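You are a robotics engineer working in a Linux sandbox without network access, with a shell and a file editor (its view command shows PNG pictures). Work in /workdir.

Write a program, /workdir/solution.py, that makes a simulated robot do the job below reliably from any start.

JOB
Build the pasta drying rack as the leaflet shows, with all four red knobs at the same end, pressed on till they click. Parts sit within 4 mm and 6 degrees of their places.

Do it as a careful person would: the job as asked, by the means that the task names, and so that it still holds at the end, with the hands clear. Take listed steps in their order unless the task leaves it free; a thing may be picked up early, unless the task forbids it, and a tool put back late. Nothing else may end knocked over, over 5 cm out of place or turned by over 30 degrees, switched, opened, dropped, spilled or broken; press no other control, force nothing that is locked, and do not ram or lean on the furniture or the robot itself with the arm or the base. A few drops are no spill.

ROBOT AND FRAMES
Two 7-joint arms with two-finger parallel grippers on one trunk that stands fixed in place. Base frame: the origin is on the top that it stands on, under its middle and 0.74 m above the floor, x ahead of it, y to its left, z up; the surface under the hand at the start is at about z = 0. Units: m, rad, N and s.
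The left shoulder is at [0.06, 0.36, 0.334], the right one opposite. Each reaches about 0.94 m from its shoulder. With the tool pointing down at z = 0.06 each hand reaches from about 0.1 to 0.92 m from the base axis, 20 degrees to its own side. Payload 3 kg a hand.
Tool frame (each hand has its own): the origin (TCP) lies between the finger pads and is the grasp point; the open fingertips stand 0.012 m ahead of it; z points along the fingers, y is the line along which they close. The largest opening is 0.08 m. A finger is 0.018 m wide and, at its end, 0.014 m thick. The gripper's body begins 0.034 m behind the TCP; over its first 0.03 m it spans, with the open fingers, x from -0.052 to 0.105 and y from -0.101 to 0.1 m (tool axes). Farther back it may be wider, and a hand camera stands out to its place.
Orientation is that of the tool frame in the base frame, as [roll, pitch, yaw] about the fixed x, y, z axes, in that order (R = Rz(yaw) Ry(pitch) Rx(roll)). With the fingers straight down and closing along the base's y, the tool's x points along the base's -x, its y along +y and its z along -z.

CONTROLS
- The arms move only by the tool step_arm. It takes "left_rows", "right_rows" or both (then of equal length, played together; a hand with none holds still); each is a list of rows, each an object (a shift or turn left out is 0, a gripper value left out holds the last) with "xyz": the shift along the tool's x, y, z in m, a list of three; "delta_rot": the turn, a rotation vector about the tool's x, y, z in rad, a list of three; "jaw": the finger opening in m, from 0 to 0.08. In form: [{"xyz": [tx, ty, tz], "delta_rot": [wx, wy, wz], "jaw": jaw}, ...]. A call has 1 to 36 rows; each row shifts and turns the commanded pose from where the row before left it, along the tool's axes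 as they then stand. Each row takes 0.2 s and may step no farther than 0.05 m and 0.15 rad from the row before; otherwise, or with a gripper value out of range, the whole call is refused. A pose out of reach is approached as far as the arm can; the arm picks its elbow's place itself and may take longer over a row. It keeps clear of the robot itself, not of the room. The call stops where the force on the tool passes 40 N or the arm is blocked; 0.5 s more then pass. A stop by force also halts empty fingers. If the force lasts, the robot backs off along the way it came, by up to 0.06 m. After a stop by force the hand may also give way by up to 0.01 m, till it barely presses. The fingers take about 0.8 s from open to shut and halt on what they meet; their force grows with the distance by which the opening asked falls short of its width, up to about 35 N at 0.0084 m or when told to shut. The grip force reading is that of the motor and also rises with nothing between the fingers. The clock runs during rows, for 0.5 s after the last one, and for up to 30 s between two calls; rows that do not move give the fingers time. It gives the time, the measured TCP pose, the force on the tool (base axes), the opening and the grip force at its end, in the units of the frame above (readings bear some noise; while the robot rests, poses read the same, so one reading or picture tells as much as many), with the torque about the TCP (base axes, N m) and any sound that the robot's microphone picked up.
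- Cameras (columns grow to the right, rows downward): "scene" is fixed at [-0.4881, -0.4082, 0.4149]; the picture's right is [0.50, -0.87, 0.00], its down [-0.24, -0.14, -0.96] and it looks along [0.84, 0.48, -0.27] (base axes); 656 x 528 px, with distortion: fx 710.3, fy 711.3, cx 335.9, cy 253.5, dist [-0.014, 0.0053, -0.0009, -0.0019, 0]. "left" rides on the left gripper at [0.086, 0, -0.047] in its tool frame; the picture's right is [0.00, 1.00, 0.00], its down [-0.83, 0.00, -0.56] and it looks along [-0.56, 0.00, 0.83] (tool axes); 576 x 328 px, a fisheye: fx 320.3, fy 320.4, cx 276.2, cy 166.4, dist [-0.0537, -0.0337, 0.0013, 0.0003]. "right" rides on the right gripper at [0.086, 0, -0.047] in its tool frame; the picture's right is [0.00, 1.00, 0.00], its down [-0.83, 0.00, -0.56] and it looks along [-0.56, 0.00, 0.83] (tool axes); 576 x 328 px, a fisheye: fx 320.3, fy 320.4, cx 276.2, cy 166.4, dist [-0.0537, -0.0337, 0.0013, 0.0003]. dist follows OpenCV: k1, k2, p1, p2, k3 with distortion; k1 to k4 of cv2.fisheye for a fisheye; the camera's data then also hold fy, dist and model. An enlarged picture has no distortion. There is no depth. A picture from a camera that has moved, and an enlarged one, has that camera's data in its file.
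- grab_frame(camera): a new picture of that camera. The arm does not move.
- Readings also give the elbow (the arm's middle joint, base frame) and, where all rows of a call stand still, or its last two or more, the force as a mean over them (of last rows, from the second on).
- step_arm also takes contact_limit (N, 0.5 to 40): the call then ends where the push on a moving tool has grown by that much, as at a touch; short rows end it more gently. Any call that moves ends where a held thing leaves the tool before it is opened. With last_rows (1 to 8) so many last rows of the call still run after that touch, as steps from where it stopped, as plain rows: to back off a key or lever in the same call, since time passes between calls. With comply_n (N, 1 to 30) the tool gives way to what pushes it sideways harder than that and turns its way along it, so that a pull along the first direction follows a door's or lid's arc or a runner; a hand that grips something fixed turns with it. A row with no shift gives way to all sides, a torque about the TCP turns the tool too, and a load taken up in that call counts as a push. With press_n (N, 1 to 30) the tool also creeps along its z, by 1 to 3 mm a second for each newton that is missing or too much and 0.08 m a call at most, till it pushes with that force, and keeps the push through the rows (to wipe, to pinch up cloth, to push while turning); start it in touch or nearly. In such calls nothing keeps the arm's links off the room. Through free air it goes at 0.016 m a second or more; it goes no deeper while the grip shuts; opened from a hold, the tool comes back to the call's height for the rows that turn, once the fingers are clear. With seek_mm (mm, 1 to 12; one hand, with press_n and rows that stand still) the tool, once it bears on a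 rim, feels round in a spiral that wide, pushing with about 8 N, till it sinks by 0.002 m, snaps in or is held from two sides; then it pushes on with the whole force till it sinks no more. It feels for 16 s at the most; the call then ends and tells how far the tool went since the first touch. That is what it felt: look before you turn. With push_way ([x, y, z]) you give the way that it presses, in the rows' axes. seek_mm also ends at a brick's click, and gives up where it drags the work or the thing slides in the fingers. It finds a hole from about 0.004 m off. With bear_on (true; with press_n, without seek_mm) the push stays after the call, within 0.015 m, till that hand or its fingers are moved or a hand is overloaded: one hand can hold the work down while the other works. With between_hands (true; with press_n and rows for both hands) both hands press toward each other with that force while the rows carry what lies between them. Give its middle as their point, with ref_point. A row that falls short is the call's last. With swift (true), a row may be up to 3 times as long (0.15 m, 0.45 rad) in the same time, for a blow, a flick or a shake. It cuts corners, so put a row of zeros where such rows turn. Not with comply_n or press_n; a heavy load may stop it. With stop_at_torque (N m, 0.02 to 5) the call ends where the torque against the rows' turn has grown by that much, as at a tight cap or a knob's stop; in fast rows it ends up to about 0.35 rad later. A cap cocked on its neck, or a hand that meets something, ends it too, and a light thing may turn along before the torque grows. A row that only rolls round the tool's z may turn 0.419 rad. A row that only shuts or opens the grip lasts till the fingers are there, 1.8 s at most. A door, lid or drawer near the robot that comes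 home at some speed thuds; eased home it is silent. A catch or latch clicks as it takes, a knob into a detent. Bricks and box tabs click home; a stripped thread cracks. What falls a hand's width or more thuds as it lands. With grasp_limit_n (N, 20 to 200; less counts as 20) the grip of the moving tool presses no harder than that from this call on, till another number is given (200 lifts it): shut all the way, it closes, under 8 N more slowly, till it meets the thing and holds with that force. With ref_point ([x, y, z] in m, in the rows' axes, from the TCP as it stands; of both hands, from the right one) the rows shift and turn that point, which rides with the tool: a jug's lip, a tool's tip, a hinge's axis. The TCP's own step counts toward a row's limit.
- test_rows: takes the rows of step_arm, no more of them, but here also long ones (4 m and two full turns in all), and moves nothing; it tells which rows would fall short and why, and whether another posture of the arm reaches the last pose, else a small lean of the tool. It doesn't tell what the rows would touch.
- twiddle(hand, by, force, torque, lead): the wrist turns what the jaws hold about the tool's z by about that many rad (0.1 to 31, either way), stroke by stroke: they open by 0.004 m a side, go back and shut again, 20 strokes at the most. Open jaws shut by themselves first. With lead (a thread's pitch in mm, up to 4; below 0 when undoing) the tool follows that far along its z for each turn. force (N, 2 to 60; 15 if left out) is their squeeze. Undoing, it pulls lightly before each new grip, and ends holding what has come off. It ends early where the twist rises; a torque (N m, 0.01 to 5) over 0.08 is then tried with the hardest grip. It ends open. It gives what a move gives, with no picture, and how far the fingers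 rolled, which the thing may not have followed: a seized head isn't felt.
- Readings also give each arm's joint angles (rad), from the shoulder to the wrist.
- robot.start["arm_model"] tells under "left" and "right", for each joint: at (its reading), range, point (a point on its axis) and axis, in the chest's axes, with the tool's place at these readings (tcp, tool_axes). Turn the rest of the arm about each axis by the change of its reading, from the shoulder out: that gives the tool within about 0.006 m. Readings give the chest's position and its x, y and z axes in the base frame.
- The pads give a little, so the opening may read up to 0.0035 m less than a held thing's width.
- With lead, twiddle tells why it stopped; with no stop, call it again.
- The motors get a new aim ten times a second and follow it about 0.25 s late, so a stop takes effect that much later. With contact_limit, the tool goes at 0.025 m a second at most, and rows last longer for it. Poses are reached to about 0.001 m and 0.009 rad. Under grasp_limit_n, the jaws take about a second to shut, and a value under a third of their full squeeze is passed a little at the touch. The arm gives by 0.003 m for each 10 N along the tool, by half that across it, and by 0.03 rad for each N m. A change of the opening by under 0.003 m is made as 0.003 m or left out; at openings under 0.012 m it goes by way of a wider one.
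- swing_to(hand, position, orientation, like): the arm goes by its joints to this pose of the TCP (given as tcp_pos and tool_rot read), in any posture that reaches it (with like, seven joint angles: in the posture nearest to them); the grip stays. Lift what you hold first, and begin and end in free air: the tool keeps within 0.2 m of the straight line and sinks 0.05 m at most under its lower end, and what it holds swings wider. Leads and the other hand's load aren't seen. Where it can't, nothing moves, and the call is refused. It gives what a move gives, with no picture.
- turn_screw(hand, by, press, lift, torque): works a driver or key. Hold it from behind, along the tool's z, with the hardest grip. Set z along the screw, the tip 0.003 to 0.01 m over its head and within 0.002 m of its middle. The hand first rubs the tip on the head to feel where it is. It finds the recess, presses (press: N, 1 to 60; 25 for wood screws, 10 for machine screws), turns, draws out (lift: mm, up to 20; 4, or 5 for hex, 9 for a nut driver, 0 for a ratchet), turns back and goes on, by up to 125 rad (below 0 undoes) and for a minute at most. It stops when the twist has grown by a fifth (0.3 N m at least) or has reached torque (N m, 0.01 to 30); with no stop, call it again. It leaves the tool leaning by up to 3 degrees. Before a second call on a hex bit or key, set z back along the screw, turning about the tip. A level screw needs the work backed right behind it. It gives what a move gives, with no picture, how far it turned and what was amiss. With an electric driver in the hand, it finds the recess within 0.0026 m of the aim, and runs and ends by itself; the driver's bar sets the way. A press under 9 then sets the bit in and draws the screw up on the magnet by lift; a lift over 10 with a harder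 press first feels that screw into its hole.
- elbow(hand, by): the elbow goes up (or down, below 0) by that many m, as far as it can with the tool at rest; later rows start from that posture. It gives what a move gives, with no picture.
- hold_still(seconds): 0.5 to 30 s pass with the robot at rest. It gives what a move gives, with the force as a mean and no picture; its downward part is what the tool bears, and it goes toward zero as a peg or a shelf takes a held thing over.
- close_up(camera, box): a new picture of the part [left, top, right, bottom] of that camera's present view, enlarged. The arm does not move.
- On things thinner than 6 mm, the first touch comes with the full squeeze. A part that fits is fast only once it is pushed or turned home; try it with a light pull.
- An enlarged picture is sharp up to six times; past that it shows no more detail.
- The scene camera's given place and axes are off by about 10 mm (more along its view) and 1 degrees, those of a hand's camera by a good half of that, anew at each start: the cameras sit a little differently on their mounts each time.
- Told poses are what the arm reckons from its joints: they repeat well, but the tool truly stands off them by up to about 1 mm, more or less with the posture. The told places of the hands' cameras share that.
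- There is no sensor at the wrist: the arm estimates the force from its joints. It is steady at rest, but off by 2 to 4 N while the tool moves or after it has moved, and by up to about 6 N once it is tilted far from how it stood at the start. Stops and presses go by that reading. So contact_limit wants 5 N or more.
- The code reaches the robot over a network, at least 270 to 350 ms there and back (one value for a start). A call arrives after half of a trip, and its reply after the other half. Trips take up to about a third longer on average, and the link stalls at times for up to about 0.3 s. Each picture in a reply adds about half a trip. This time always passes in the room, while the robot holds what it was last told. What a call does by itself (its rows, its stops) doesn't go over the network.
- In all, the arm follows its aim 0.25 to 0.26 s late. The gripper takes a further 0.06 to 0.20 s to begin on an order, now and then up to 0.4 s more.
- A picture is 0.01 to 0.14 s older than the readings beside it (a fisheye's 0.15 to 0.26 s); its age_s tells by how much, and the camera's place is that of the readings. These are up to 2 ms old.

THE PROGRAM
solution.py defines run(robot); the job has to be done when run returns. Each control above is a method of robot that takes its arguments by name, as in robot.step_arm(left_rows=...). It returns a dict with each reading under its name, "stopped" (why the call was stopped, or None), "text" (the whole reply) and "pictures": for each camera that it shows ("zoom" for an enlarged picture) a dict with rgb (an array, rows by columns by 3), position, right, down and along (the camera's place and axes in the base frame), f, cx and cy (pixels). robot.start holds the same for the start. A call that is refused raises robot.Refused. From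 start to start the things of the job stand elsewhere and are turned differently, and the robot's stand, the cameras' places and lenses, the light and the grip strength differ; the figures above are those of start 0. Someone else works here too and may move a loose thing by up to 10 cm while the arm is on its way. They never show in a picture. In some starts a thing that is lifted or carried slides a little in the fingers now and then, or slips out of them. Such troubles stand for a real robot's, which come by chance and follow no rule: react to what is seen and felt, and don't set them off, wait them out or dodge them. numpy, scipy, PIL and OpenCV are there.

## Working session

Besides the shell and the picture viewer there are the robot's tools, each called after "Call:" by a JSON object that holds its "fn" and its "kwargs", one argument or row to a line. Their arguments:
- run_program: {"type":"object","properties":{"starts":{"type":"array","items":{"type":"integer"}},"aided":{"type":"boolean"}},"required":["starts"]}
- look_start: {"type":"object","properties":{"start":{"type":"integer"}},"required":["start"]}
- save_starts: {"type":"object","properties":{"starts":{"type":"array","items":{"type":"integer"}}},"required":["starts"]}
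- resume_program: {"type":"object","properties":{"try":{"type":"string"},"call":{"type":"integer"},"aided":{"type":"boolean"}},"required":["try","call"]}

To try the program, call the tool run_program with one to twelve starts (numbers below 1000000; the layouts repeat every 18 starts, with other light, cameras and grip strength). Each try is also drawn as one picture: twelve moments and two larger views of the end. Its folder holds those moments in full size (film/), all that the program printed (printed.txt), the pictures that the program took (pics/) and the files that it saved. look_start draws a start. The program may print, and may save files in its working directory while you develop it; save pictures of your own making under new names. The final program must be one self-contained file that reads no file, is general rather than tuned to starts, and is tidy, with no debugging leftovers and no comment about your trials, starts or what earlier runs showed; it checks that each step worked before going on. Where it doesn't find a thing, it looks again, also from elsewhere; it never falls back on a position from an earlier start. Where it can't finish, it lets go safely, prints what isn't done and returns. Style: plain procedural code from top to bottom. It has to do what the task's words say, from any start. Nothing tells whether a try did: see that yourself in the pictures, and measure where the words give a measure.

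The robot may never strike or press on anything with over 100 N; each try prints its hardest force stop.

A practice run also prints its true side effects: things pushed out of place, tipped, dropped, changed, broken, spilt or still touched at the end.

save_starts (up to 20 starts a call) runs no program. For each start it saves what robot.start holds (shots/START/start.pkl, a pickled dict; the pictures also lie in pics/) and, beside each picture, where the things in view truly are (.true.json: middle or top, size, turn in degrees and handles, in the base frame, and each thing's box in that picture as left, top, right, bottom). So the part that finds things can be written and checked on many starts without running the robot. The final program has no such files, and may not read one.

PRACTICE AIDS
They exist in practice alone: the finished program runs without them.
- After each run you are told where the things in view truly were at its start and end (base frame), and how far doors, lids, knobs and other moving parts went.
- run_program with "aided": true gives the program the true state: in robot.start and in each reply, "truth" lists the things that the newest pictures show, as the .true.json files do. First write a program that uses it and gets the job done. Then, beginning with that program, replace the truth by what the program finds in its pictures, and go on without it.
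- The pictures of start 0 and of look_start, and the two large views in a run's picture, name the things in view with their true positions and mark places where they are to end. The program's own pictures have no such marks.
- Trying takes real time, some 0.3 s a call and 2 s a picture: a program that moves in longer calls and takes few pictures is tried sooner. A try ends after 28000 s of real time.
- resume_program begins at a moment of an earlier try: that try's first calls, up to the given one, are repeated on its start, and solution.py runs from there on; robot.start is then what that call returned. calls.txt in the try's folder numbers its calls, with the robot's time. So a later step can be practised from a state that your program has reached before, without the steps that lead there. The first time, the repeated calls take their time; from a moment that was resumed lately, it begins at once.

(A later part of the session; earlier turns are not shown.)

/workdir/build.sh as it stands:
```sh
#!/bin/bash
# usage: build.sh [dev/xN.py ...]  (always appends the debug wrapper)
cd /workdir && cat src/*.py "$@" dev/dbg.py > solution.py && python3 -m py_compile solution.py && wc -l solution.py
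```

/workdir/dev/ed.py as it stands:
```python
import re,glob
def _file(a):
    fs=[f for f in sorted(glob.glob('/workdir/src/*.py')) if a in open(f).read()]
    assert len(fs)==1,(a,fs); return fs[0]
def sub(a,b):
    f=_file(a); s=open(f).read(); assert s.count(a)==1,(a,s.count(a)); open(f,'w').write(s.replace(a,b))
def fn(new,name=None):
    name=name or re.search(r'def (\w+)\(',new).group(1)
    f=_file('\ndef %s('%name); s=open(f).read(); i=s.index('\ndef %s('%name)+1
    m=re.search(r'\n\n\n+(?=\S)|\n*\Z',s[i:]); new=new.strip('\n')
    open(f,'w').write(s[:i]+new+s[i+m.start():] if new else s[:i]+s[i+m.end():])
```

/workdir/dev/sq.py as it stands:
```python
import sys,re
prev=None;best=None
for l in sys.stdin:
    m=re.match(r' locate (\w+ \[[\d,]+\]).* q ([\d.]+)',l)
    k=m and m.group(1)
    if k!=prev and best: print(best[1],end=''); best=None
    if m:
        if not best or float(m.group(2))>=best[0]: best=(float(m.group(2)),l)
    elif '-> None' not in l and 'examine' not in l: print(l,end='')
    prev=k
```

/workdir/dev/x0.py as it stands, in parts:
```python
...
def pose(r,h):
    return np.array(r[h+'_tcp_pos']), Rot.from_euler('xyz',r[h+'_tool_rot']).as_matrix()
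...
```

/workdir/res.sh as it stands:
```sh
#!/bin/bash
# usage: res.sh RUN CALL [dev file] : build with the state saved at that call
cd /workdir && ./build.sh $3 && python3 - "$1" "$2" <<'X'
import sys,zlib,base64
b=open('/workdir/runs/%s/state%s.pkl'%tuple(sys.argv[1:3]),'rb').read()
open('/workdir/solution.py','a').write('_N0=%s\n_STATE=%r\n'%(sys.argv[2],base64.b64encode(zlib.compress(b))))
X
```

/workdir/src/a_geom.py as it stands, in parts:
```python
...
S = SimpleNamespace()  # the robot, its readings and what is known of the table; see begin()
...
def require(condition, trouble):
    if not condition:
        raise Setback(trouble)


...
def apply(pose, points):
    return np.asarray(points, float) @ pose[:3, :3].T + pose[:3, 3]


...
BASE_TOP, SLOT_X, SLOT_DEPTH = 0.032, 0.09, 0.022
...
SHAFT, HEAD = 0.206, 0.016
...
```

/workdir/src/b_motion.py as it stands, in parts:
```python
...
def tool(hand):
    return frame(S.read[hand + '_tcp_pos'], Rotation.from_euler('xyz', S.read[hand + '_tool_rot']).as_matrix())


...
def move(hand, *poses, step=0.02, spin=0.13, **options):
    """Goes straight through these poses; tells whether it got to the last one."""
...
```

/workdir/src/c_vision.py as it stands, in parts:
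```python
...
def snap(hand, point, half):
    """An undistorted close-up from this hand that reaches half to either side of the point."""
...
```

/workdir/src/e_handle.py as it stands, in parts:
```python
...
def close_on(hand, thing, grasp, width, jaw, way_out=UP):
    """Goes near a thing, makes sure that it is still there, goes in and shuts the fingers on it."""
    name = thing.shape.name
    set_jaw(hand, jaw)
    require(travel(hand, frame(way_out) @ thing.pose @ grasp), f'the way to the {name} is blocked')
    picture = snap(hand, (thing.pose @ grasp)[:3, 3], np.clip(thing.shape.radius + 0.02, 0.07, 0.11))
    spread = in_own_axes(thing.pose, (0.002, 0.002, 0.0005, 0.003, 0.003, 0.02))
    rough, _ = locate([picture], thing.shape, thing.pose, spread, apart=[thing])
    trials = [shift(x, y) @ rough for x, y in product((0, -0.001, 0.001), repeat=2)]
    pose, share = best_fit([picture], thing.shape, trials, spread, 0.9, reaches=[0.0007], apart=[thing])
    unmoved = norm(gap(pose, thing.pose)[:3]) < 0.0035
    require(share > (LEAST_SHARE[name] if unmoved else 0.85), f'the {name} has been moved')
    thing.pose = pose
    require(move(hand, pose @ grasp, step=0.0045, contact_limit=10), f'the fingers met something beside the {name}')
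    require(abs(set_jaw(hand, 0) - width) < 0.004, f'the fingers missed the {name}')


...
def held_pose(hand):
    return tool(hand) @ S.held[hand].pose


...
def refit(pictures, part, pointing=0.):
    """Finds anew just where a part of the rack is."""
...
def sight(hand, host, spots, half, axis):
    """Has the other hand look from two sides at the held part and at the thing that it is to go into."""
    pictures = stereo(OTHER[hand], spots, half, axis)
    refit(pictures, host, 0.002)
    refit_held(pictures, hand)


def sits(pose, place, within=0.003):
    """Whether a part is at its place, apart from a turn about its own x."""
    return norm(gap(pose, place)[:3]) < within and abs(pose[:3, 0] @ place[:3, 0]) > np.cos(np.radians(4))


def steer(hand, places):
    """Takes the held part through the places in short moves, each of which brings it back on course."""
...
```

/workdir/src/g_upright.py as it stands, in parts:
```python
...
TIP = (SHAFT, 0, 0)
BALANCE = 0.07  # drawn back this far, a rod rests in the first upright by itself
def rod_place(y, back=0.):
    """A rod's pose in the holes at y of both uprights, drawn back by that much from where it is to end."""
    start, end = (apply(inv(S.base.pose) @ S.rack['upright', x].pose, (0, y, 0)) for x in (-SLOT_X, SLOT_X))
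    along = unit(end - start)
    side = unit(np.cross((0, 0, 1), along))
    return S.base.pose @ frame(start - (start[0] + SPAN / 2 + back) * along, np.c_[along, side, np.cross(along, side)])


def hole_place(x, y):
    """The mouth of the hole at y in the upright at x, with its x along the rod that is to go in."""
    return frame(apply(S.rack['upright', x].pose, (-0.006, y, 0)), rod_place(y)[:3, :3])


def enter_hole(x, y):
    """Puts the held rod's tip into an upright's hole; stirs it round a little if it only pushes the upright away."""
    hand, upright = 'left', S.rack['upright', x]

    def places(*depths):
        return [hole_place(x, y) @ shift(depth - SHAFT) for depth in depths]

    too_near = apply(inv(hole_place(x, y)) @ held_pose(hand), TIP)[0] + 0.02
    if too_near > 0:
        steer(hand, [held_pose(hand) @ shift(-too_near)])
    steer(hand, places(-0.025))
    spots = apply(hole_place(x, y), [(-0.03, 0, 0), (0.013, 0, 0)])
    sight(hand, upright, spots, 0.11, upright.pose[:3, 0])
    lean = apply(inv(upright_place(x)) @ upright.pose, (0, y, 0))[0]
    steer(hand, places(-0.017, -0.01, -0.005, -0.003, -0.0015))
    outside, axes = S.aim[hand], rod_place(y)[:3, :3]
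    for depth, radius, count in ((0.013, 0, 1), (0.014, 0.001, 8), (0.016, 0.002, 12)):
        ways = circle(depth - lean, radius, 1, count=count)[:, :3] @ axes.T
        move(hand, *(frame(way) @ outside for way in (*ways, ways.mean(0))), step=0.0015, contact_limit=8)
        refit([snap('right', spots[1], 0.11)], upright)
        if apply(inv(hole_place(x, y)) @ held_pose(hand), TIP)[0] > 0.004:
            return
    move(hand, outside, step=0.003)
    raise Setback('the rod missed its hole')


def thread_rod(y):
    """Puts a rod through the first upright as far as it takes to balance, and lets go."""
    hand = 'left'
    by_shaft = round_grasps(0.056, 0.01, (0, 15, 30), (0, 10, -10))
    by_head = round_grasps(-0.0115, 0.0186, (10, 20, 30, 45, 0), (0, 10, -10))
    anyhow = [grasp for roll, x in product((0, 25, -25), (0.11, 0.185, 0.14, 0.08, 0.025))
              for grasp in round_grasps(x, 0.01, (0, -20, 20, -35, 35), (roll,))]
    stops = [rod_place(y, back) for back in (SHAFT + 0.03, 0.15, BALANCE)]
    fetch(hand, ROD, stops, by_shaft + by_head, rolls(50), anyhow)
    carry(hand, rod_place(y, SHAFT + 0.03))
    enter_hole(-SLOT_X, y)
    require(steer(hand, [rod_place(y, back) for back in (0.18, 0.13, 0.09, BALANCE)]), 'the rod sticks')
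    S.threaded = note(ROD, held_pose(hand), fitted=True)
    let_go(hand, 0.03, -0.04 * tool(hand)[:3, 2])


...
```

```bash
cd /workdir && python3 - <<'X'
import sys; sys.path.insert(0,'dev')
from ed import *
sub('''def enter_hole(x, y):''','''def depth_in_hole(x, y):
    """How far the held rod's tip lies beyond a hole's mouth, by a new picture of the upright."""
    refit([snap('right', apply(hole_place(x, y), (0.013, 0, 0)), 0.11)], S.rack['upright', x])
    return apply(inv(hole_place(x, y)) @ held_pose('left'), TIP)[0]


def enter_hole(x, y):''')
sub('''        refit([snap('right', spots[1], 0.11)], upright)
        if apply(inv(hole_place(x, y)) @ held_pose(hand), TIP)[0] > 0.004:''','''        if depth_in_hole(x, y) > 0.004:''')
sub('''    spots = apply(hole_place(x, y), [(-0.03, 0, 0), (0.013, 0, 0)])
    sight(hand, upright, spots, 0.11, upright.pose[:3, 0])''','''    sight(hand, upright, apply(hole_place(x, y), [(-0.03, 0, 0), (0.013, 0, 0)]), 0.11, upright.pose[:3, 0])''')
sub('''    require(steer(hand, [rod_place(y, back) for back in (0.18, 0.13, 0.09, BALANCE)]), 'the rod sticks')''','''    steer(hand, [rod_place(y, SHAFT - 0.027)])
    require(depth_in_hole(-SLOT_X, y) > 0.016, 'the rod only pushes the upright')
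    require(steer(hand, [rod_place(y, back) for back in (0.17, 0.13, 0.09, BALANCE)]), 'the rod sticks')''')
X
./res.sh 038_start148 137
for s in 146 154 143; do grep -n -B9 -A1 'met something beside' runs/038_start$s/trace.txt | cut -c1-230 | python3 dev/sq.py; echo; done
```

```text
1804 solution.py
156-     best rod [85, 86] T[262.3, 457.0, 27.0][0.0, 0.0, -102.3] d [ 0.   0.3 -0.2  0.   0.7 -0.1] q 0.76
157-     locate rod [85, 86] T[262.3, 457.0, 27.0][-0.0, 0.0, -102.3] d [ 0.   0.   0.  -0.   0.1 -0. ] q 0.76
159-#379 835.0s > pick [left,rodT[262.3, 457.0, 27.0][0.0, 0.0, -102.3],[T[-12.2, 0.3, 1.9][-169.4, 19.7, -176.4],0.0186,0.0276,[0.0, 0.0, 50.0],T[0.0, 0.0, 0.0][0.0, 0.0, 0.0]]]
160-     locate rod [87] T[261.6, 456.6, 27.1][-0.0, 0.0, -102.4] d [ 0.5 -0.5  0.1  0.  -0.1 -1.9] q 0.67
161-     best rod [87] T[261.5, 456.4, 27.0][0.0, 0.0, -102.4] d [ 0.3 -0.1 -0.   0.  -0.2  0.7] q 0.69
162-     #383 847.9s step_arm ["stopped in row 12 (left hand): the force on the tool changed by as much as was asked; the commanded pose now lies on the row's line, as far along as the tool got"] l F[2.  0.  1.3] M[-0.09, -0.03, 0
163-  #383 847.9s move [left,T[264.4, 468.2, 28.9][-169.4, 19.7, 81.3]] -> False
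164:#383 847.9s PRINT Setback: the fingers met something beside the rod. ['fit_rod', 'thread_rod', 'fetch', 'pick', 'take_hold', 'close_on']
165-#385 851.7s > find_rack []

160-     best rod [89, 90] T[185.2, 566.5, 27.0][-0.0, 0.0, -85.0] d [-0.3  0.2 -0.2 -0.1  0.8  0.1] q 0.86
161-     locate rod [89, 90] T[185.2, 566.5, 27.0][-0.0, 0.0, -85.0] d [-0.   0.   0.  -0.1  0.  -0. ] q 0.86
163-#431 945.6s > pick [left,rodT[185.2, 566.5, 27.0][0.0, 0.0, -85.0],[T[55.0, 0.3, 1.7][168.5, -29.5, 5.7],0.01,0.019,[0.0, 0.0, 50.0],T[0.0, 0.0, 0.0][0.0, 0.0, 0.0]]]
164-     locate rod [91] T[185.1, 566.4, 27.0][-0.0, 0.0, -85.0] d [ 0.1 -0.1  0.  -0.   0.1  0.1] q 0.79
165-     best rod [91] T[185.1, 566.6, 27.0][-0.0, 0.0, -85.0] d [-0.2 -0.  -0.  -0.   0.1  0.2] q 0.79
166-     #435 961.7s step_arm ["stopped in row 12 (left hand): the force on the tool changed by as much as was asked; the commanded pose now lies on the row's line, as far along as the tool got"] l F[0.6 0.1 2.3] M[0.2, 0.11, 0.11
167-  #435 961.7s move [left,T[190.2, 511.9, 28.7][168.5, -29.5, -79.3]] -> False
168:#435 961.7s PRINT Setback: the fingers met something beside the rod. ['fit_rod', 'thread_rod', 'fetch', 'pick', 'take_hold', 'close_on']
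169-#437 965.5s > find_rack []

219-     best knob [111, 112] T[285.8, -113.4, 16.4][0.0, -0.7, -93.3] d [ -0.1  -0.    0.3   0.  -12.5   0.1] q 0.69
220-     locate knob [111, 112] T[285.8, -113.5, 16.5][0.0, -1.4, -93.3] d [  0.1  -0.    0.1   0.1 -10.8   0. ] q 0.71
222-#520 1182.5s > pick [right,knobT[285.8, -113.5, 16.5][0.0, -1.4, -93.3],[T[2.0, 0.0, 8.0][180.0, 0.0, -0.0],0.022,0.0265,[0.0, 0.0, 50.0],T[0.0, 0.0, 0.0][0.0, 0.0, 0.0]]]
223-     locate knob [113] T[286.1, -110.1, 16.7][0.0, -1.4, -93.4] d [-3.4  0.   0.3  0.  -0.1 -0.7] q 0.63
224-     best knob [113] T[286.0, -110.1, 16.8][0.0, -1.4, -93.4] d [ 0.1 -0.   0.1  0.  -0.  -0.9] q 0.70
225-     #525 1198.5s step_arm ["stopped in row 12 (right hand): the force on the tool changed by as much as was asked; the commanded pose now lies on the row's line, as far along as the tool got"] r F[-2.   0.4  1.9] M[-0.06, -0.
226-  #525 1198.5s move [right,T[285.9, -111.9, 24.9][-180.0, -1.4, -93.4]] -> False
227:#525 1198.5s PRINT Setback: the fingers met something beside the knob. ['fit_knob', 'slip_knob_on', 'fetch', 'pick', 'take_hold', 'close_on']
228-#527 1202.2s > find_rack []
```

```bash
cd /workdir && for f in runs/03[1-8]*/trace.txt; do grep -B2 'met something beside' $f | grep -v PRINT | sed 's/.*\] \([lr] F\)/\1/' | python3 dev/sq.py| paste - - | sed "s|^|${f:5:13} |" | cut -c1-200; done; for s in 149 156; do grep -n -B12 -A1 'does not go over' runs/038_start$s/trace.txt | sed "s/the force on the tool changed.*got\"//" | cut -c1-200 | python3 dev/sq.py; echo; done
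```

```text
033_start96/t l F[ 0.3 -0.1  2.8] M[0.58, -0.16, -0.06] p[205.4, 517.3, 29.7] w28.1	  #378 827.8s move [left,T[205.2, 517.5, 29.4][168.5, -29.3, -72.3]] -> False
034_start121/ l F[ 1.   0.2 -0.2] M[-0.12, 0.0, 0.27] p[406.0, 334.2, 26.0] w19.1	  #411 923.6s move [left,T[406.6, 334.0, 25.6][170.0, -0.0, 87.5]] -> False
038_start143/ r F[-2.   0.4  1.9] M[-0.06, -0.14, 0.05] p[286.0, -112.1, 27.5] w26.1	  #525 1198.5s move [right,T[285.9, -111.9, 24.9][-180.0, -1.4, -93.4]] -> False
038_start146/ l F[2.  0.  1.3] M[-0.09, -0.03, 0.16] p[265.1, 467.5, 29.5] w28.1	  #383 847.9s move [left,T[264.4, 468.2, 28.9][-169.4, 19.7, 81.3]] -> False
038_start154/ l F[0.6 0.1 2.3] M[0.2, 0.11, 0.11] p[190.4, 512.0, 29.0] w19.1	  #435 961.7s move [left,T[190.2, 511.9, 28.7][168.5, -29.5, -79.3]] -> False
252-#624 1415.2s > pick [right,knobT[242.9, -13.8, 20.8][0.0, -0.0, -90.0],[T[2.0, 0.0, 8.0][180.0, 0.0, -0.0],0.022,0.0265,[0.0, 0.0, 50.0],T[0.0, 0.0, 0.0][0.0, 0.0, 0.0]]]
253-     locate knob [136] T[242.9, -14.2, 20.8][-0.0, -0.0, -89.9] d [ 0.4 -0.1 -0.  -0.   0.   2. ] q 0.97
254-     best knob [136] T[242.9, -14.2, 20.8][-0.0, -0.0, -89.9] d [ 0.  -0.   0.  -0.   0.   1.2] q 0.97
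256-     locate upright [137, 138] T[370.2, 106.3, 160.2][0.0, -0.0, -91.1] d [-0.1  0.2 -0.1  1.5  0.6  0.6] q 0.79
257-     best knob [137, 138] T[347.3, 40.8, 159.3][0.1, 0.1, -90.2] d [-0.8 -0.1  0.3 -0.   1.2 -0.4] q 0.78
258-#638 1449.2s > lay_fingers [left,rodT[347.1, 293.9, 159.8][0.0, -0.1, -89.8],T[348.2, 307.9, 160.0][0.0, -0.1, -90.0]]
260-     #647 1466.4s step_arm ["stopped in row 3 (right hand): ] r F[-1.4 -4.   0.5] M[0.43, -0.08, -0.02] p[348.7, 78.4, 166.4] w20.8
261-  #647 1466.4s move [right,T[348.3, 85.6, 166.9][-179.7, -0.5, -90.1]] -> False
262-     steer False [6.5, 0.4, -0.2]  [-1.4 -4.   0.5]
263:#647 1466.4s PRINT Setback: the knob does not go over the rod. ['fit_knob', 'slip_knob_on']
264-#649 1470.8s > find_rack []

305-#704 1619.9s > pick [right,knobT[292.6, -118.7, 20.4][0.0, -0.2, -86.4],[T[2.0, 0.0, 8.0][180.0, 0.0, -0.0],0.022,0.0265,[0.0, 0.0, 50.0],T[0.0, 0.0, 0.0][0.0, 0.0, 0.0]]]
306-     locate knob [145] T[292.6, -119.1, 20.4][-0.0, -0.2, -86.2] d [ 0.4 -0.  -0.  -0.   0.   2. ] q 0.96
307-     best knob [145] T[292.7, -119.1, 20.4][-0.0, -0.2, -86.2] d [ 0.  0.  0. -0.  0.  1.] q 0.97
309-     locate upright [146, 147] T[426.6, 8.7, 159.3][0.0, -0.1, -80.1] d [-0.2 -0.1  0.2 -1.8 -1.6 -1.2] q 0.76
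310-     best knob [146, 147] T[502.7, -44.9, 159.5][0.1, 0.1, -80.3] d [-1.9  0.5  0.2  0.   0.2  0.3] q 0.77
311-#718 1652.6s > lay_fingers [left,rodT[460.0, 203.1, 158.6][0.0, 0.1, -80.3],T[457.5, 217.1, 158.5][0.0, -0.2, -80.2]]
313-     #727 1671.3s step_arm ["stopped in row 3 (right hand): ] r F[-0.6 -0.4 -0.1] M[0.01, -0.12, -0.03] p[496.6, -8.7, 166.8] w20.9
314-  #727 1671.3s move [right,T[494.8, -3.1, 165.8][179.9, -0.1, -80.6]] -> False
315-     steer False [5.0, 0.6, 0.5]  [-0.6 -0.4 -0.1]
316:#727 1671.3s PRINT Setback: the knob does not go over the rod. ['fit_knob', 'slip_knob_on']
317-#729 1675.7s > find_rack []
```

Call:
{"fn": "resume_program", "kwargs": {
  "try": "038_start148",
  "call": 137,
  "aided": true
}}

```text
start 148: the program ran to its end; ended at 1496 s after 557 calls; force stops 0; side effects: none; picture: runs/039_start148/film.png
truly, at the start (base frame, m): pasta rack base middle [0.256, 0.102, 0.019], turned 174.0 degrees; flour tray middle [0.424, -0.093, 0.018], turned -141.0 degrees; rack upright middle [0.342, -0.242, 0.094], turned -86.0 degrees; rack upright middle [0.347, -0.307, 0.094], turned -86.0 degrees; drying rod middle [0.229, 0.418, 0.027], turned -179.0 degrees; drying rod middle [0.28, 0.419, 0.027], turned -179.0 degrees; drying rod middle [0.33, 0.42, 0.027], turned -179.0 degrees; drying rod middle [0.38, 0.422, 0.027], turned 1.0 degrees; rod knob middle [0.246, -0.104, 0.021], turned 4.0 degrees; rod knob middle [0.251, -0.164, 0.021], turned 4.0 degrees; rod knob middle [0.306, -0.099, 0.021], turned 4.0 degrees; rod knob middle [0.311, -0.159, 0.021], turned 4.0 degrees; pasta rack leaflet middle [0.543, 0.317, 0.133], turned -90.0 degrees; upright board middle [0.339, -0.197, 0.015],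 turned -86.0 degrees; rod board middle [0.305, 0.42, 0.014], turned -89.0 degrees
truly, at the end (base frame, m): pasta rack base middle [0.349, 0.109, 0.019], turned 90.0 degrees; flour tray middle [0.349, 0.11, 0.04], turned 90.0 degrees; rack upright middle [0.35, 0.199, 0.094], turned 90.0 degrees; rack upright middle [0.349, 0.019, 0.094], turned 90.0 degrees; drying rod middle [0.415, 0.111, 0.159], turned 180.0 degrees; drying rod middle [0.371, 0.111, 0.159], turned 180.0 degrees; drying rod middle [0.327, 0.111, 0.159], turned 180.0 degrees; drying rod middle [0.283, 0.111, 0.159], turned 180.0 degrees; rod knob middle [0.371, 0.002, 0.159], turned 0.0 degrees; rod knob middle [0.415, 0.002, 0.159], turned 0.0 degrees; rod knob middle [0.282, 0.002, 0.159], turned 0.0 degrees; rod knob middle [0.327, 0.002, 0.159], turned 0.0 degrees; gingham napkin middle [0.326, -0.518, 0.021], its own corners [[0.291, -0.467, 0.0], [0.237, -0.538, 0.0], [0.436, -0.616, 0.0], [0.397, -0.449, 0.0]], 32% lying open; pasta rack leaflet middle [0.543, 0.317, 0.133], turned -90.0 degrees; rod board middle [0.304, 0.42, 0.014], turned -89.0 degrees
Setback: the knob does not go over the rod.
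The rack is built.
```

```bash
cd /workdir && ./t 039_start148 'pick' 14 200; grep -B9 -A22 'does not go over' runs/039_start148/trace.txt | sed "s/the force on the tool changed.*got\"//" | cut -c1-200 | python3 dev/sq.py; for s in 149 156; do grep -B8 -A3 'stand true\|not where it was' runs/038_start$s/trace.txt | cut -c1-330 | python3 dev/sq.py; echo; done
```

```text
== 039_start148
#149 360.7s > pick [left,rodT[377.3,516.3,27.9][0.0,0.0,-88.6],[T[55.5,-0.3,1.9][169.7,14.8,177.3],0.01,0.019,[0.0,0.0
 locate rod [4] T[377.5,517.1,28.0][-0.0,0.0,-88.5] d [-0.8 0.2 0.1 -0. -0.3 1.1] q 0.86
 best rod [4] T[377.4,517.2,28.0][-0.0,-0.0,-88.5] d [-0.1 -0.1 0. -0. -0.2 0.7] q 0.87
 locate upright [5,6] T[349.7,198.4,159.6][-0.2,0.0,-90.0] d [-0. -0. -0.1 -0.5 -0.6 0.4] q 0.93
 best rod [5,6] T[284.6,435.3,158.4][0.2,0.0,-90.4] d [0.8 -0.5 -1. -0. 0.9 -0.2] q 0.86
 steer True [0.2,-0.6,-0.3] [0.2,-0.4,-0.7] [-0.8 0.3 -0.4]
 locate upright [7] T[349.8,198.3,159.7][-0.2,0.0,-90.1] d [-0. 0. -0. -0.4 0.2 0.3] q 0.95
 locate upright [8] T[349.8,198.3,159.7][-0.2,0.1,-90.1] d [-0. -0. -0. -0.5 0.3 0.4] q 0.92
 steer True [0.7,0.2,-0.0] [0.7,0.5,-0.0] [-0.3 0.9 0.2]
#181 424.8s > find_threaded [-0.066]
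 best rod [9,10] T[282.8,280.7,159.2][-0.0,0.1,-90.6] d [-5.8 -1.5 -0.8 -0. 1.9 -3.2] q 0.71
 best rod [9,10] T[282.7,280.7,159.1][-0.0,0.1,-90.5] d [20. -0.2 -0.1 -0. -0.8 1.2] q 0.74
 locate rod [11] T[283.0,279.9,159.2][-0.0,0.0,-90.5] d [0.8 0.4 0.1 0. -0.6 -0.2] q 0.85
     best knob [88] T[307.3, -99.5, 20.2][-0.0, 0.2, -85.8] d [ 0.   0.   0.  -0.   0.   0.1] q 0.93
     locate upright [89, 90] T[348.8, 19.5, 160.6][-0.1, -0.3, -90.1] d [ 0.3 -0.6 -0.6 -1.3  4.3 -0.2] q 0.81
     best knob [89, 90] T[413.3, -47.0, 160.3][0.1, -0.2, -90.2] d [-0.  -0.6  1.1 -0.  -3.9  0. ] q 0.80
#624 1341.7s > lay_fingers [left,rodT[415.1, 210.4, 159.2][-0.0, -0.0, -90.3],T[415.5, 220.6, 159.4][-0.0, -0.3, -90.2]]
     #633 1358.8s step_arm ["stopped in row 3 (right hand): ] r F[ 1.4 -1.2 -1.2] M[0.16, 0.31, 0.17] p[416.5, -7.0, 166.7] w20.8
  #633 1358.8s move [right,T[415.1, -0.3, 166.7][-179.8, 0.1, -90.3]] -> False
     steer False [5.6, 1.2, 0.5]  [ 1.4 -1.2 -1.2]
#633 1358.8s PRINT Setback: the knob does not go over the rod. ['fit_knob', 'slip_knob_on']
#635 1363.3s > find_rack []
   inspect 94 b[349.0, 108.8, 31.7]0.66 u[-90.5, 0.4, 127.9]0.71 u[89.6, -0.1, 128.5]0.73 r[-96.8, -66.4, 127.5]0.87 r[-97.1, -21.6, 127.5]0.78 r[-96.8, 22.2, 127.6]0.75 r[-96.8, 66.6, 128.0]0.77 k[10
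#648 1398.5s > fit_knob [0.066]
   inspect 96 b[348.9, 108.8, 31.6]0.66 u[-90.5, 0.5, 127.7]0.71 u[89.6, -0.2, 128.6]0.77 r[-96.9, -66.3, 127.3]0.87 r[-97.2, -21.5, 127.3]0.79 r[-96.8, 22.4, 127.5]0.74 r[-96.8, 66.6, 127.9]0.73 k[10
     locate upright [97, 98] T[348.7, 19.3, 160.7][-0.1, -0.1, -90.2] d [ 0.1 -0.2 -0.1 -0.9  1.1 -0.3] q 0.79
     best knob [97, 98] T[414.6, -46.8, 157.0][-0.0, 0.7, -90.2] d [-0.3  0.3 -1.9  0.  14.1 -0. ] q 0.76
#661 1436.2s > lay_fingers [left,rodT[415.6, 205.5, 159.4][-0.0, 0.0, -90.6],T[415.7, 220.7, 159.2][-0.0, -0.4, -90.3]]
     steer True [0.0, 0.2, 0.2]  [ 0.4 -1.3 -1. ]
#672 1455.5s > lay_fingers [right,rodT[415.6, 205.5, 159.4][-0.0, 0.0, -90.6],T[414.5, -11.3, 160.2][0.0, 0.4, 89.7]]
     #680 1465.7s step_arm  l F[-0.2 10.2  0.5] M[-0.34, -0.17, -0.05] p[415.5, 230.1, 162.1] w0.0 r F[-0.9 -9.7 -1.5] M[0.16, -0.22, -0.1] p[414.8, -18.7, 162.9] w0.0
     #681 1466.8s step_arm  l F[-1.3 11.9  0.4] M[-0.35, -0.17, -0.07] p[415.6, 229.7, 162.1] w0.0 r F[ -0.9 -10.7  -1.3] M[0.14, -0.23, -0.09] p[414.9, -19.1, 162.8] w0.0
     #682 1467.8s step_arm  l F[-1.2 13.   0.5] M[-0.36, -0.17, -0.06] p[415.6, 230.0, 162.1] w0.0 r F[ -0.9 -11.9  -0.6] M[0.14, -0.25, -0.08] p[415.2, -18.7, 162.8] w0.0
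     #683 1468.8s step_arm  l F[-1.4 14.1  0.1] M[-0.3, -0.21, -0.03] p[415.7, 230.5, 162.1] w0.0 r F[ -0.4 -14.3  -0.4] M[0.17, -0.21, -0.08] p[415.4, -18.3, 162.8] w0.0
     #684 1469.8s step_arm  l F[-1.6 15.6 -0.1] M[-0.25, -0.23, -0.03] p[415.9, 230.3, 162.0] w0.0 r F[ -0.1 -15.8   0.4] M[0.18, -0.19, -0.1] p[415.1, -18.4, 162.8] w0.0
     #685 1470.8s step_arm ['heard: snap'] l F[-0.9 18.2  0.8] M[-0.27, -0.14, 0.06] p[415.7, 229.7, 162.0] w0.0 r F[  0.2 -17.2   1.7] M[0.16, -0.13, -0.07] p[415.8, -18.1, 163.0] w0.0
CHECKPOINT 686
#686 1474.1s > true_up []
   inspect 100 b[349.1, 108.9, 31.8]0.67 u[-90.3, 0.3, 127.9]0.72 u[89.7, -0.5, 128.4]0.75 r[-96.6, -66.6, 127.5]0.86 r[-96.9, -21.8, 127.6]0.79 r[-96.7, 22.0, 127.7]0.75 r[-96.8, 66.2, 127.8]0.75 k[1
CHECKPOINT 795
#795 1774.8s > true_up []
   inspect 162 b[370.0, 196.1, 31.9]0.71 u[-85.2, -0.1, 128.4]0.74 u[90.3, -0.1, 128.2]0.82 r[-94.5, -66.9, 128.1]0.78 r[-96.9, -23.1, 128.1]0.83 r[-97.4, 21.7, 128.2]0.79 r[-96.7, 65.5, 128.4]0.84 k[109.9, -65.7, 127.2]0.88 k[106.4, -22.7, 127.6]0.78 k[106.7, 22.0, 127.5]0.83 k[107.3, 65.7, 127.5]0.75
  #802 1789.0s stands_true  -> False
     locate upright [163] T[369.3, 106.0, 160.1][0.2, 0.1, -89.9] d [-0.3 -0.4  0.   0.1  0.3  0.2] q 0.93
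     best upright [163] T[369.3, 106.0, 160.2][0.2, 0.1, -89.9] d [-0.  -0.   0.   0.1  0.1  0. ] q 0.93
   inspect 165 b[370.2, 195.9, 31.9]0.69 u[-90.6, -0.1, 128.1]0.81 u[86.8, 0.1, 128.2]0.77 r[-98.8, -66.9, 127.8]0.83 r[-99.7, -23.1, 127.6]0.79 r[-99.9, 21.6, 127.9]0.80 r[-90.9, 65.7, 127.8]0.71 k[105.5, -65.5, 127.6]0.92 k[104.6, -22.4, 127.4]0.79 k[104.3, 22.2, 127.6]0.83 k[104.8, 65.9, 127.6]0.78
  #816 1824.7s stands_true  -> False
#816 1824.7s PRINT Setback: the rack does not stand true. ['true_up']
#818 1831.3s > find_rack []
   inspect 169 b[370.1, 196.1, 31.9]0.72 u[-90.4, -0.1, 128.3]0.74 u[87.0, 0.1, 128.1]0.82 r[-98.8, -66.8, 127.8]0.84 r[-99.6, -23.1, 127.9]0.81 r[-99.8, 21.6, 128.0]0.80 r[-99.2, 65.4, 128.1]0.79 k[105.5, -65.7, 127.6]0.68 k[104.4, -22.6, 127.5]0.73 k[104.3, 22.1, 127.5]0.79 k[104.7, 65.8, 127.6]0.73

     best base [14, 15] T[245.8, 93.1, 31.8][-0.1, -0.0, 4.9] d [-2.4 -0.5 -0.1 -1.4  1.4 -0.1] q 0.98
     locate base [14, 15] T[245.5, 93.0, 31.9][-0.1, 0.0, 4.9] d [-0.2 -0.1  0.  -0.3  1.   0.1] q 0.98
     locate base [17] T[246.0, 92.7, 31.9][-0.1, -0.1, 5.1] d [ 0.4 -0.4  0.   0.1 -2.1  3.3] q 0.88
     best base [17] T[246.6, 92.8, 31.7][-0.1, -0.2, 5.0] d [ 0.6  0.1 -0.2 -0.  -1.3 -1. ] q 0.92
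     #44 104.6s step_arm ['stopped in row 5 (right hand): the held thing left the tool'] r F[-0.8 -0.3  2.3] M[0.11, -0.05, 0.0] p[246.8, 93.2, 59.3] w54.0
  #44 104.6s move [right,T[246.6, 92.8, 60.1][180.0, 0.2, -175.0]] -> False
#54 132.4s PRINT Setback: the base is not where it was put. ['set_base', 'calibrate_on_base']
#56 135.3s > set_base []
#58 138.1s > survey [base]
```

```bash
cd /workdir && python3 - <<'X'
import sys; sys.path.insert(0,'dev')
from ed import *
sub('''    require(move(hand, pose @ grasp, step=0.0045, contact_limit=10), f'the fingers met something beside the {name}')
''','''    arrived = move(hand, pose @ grasp, step=0.0045, contact_limit=10) or sits(tool(hand), pose @ grasp, 0.0015)
    require(arrived, f'the fingers met something beside the {name}')
''')
X
./build.sh; df -h /workdir | tail -1; du -sh runs
```

```text
1805 solution.py
/dev/vda        252G   12G   70G  14% /
8.9G	runs
```

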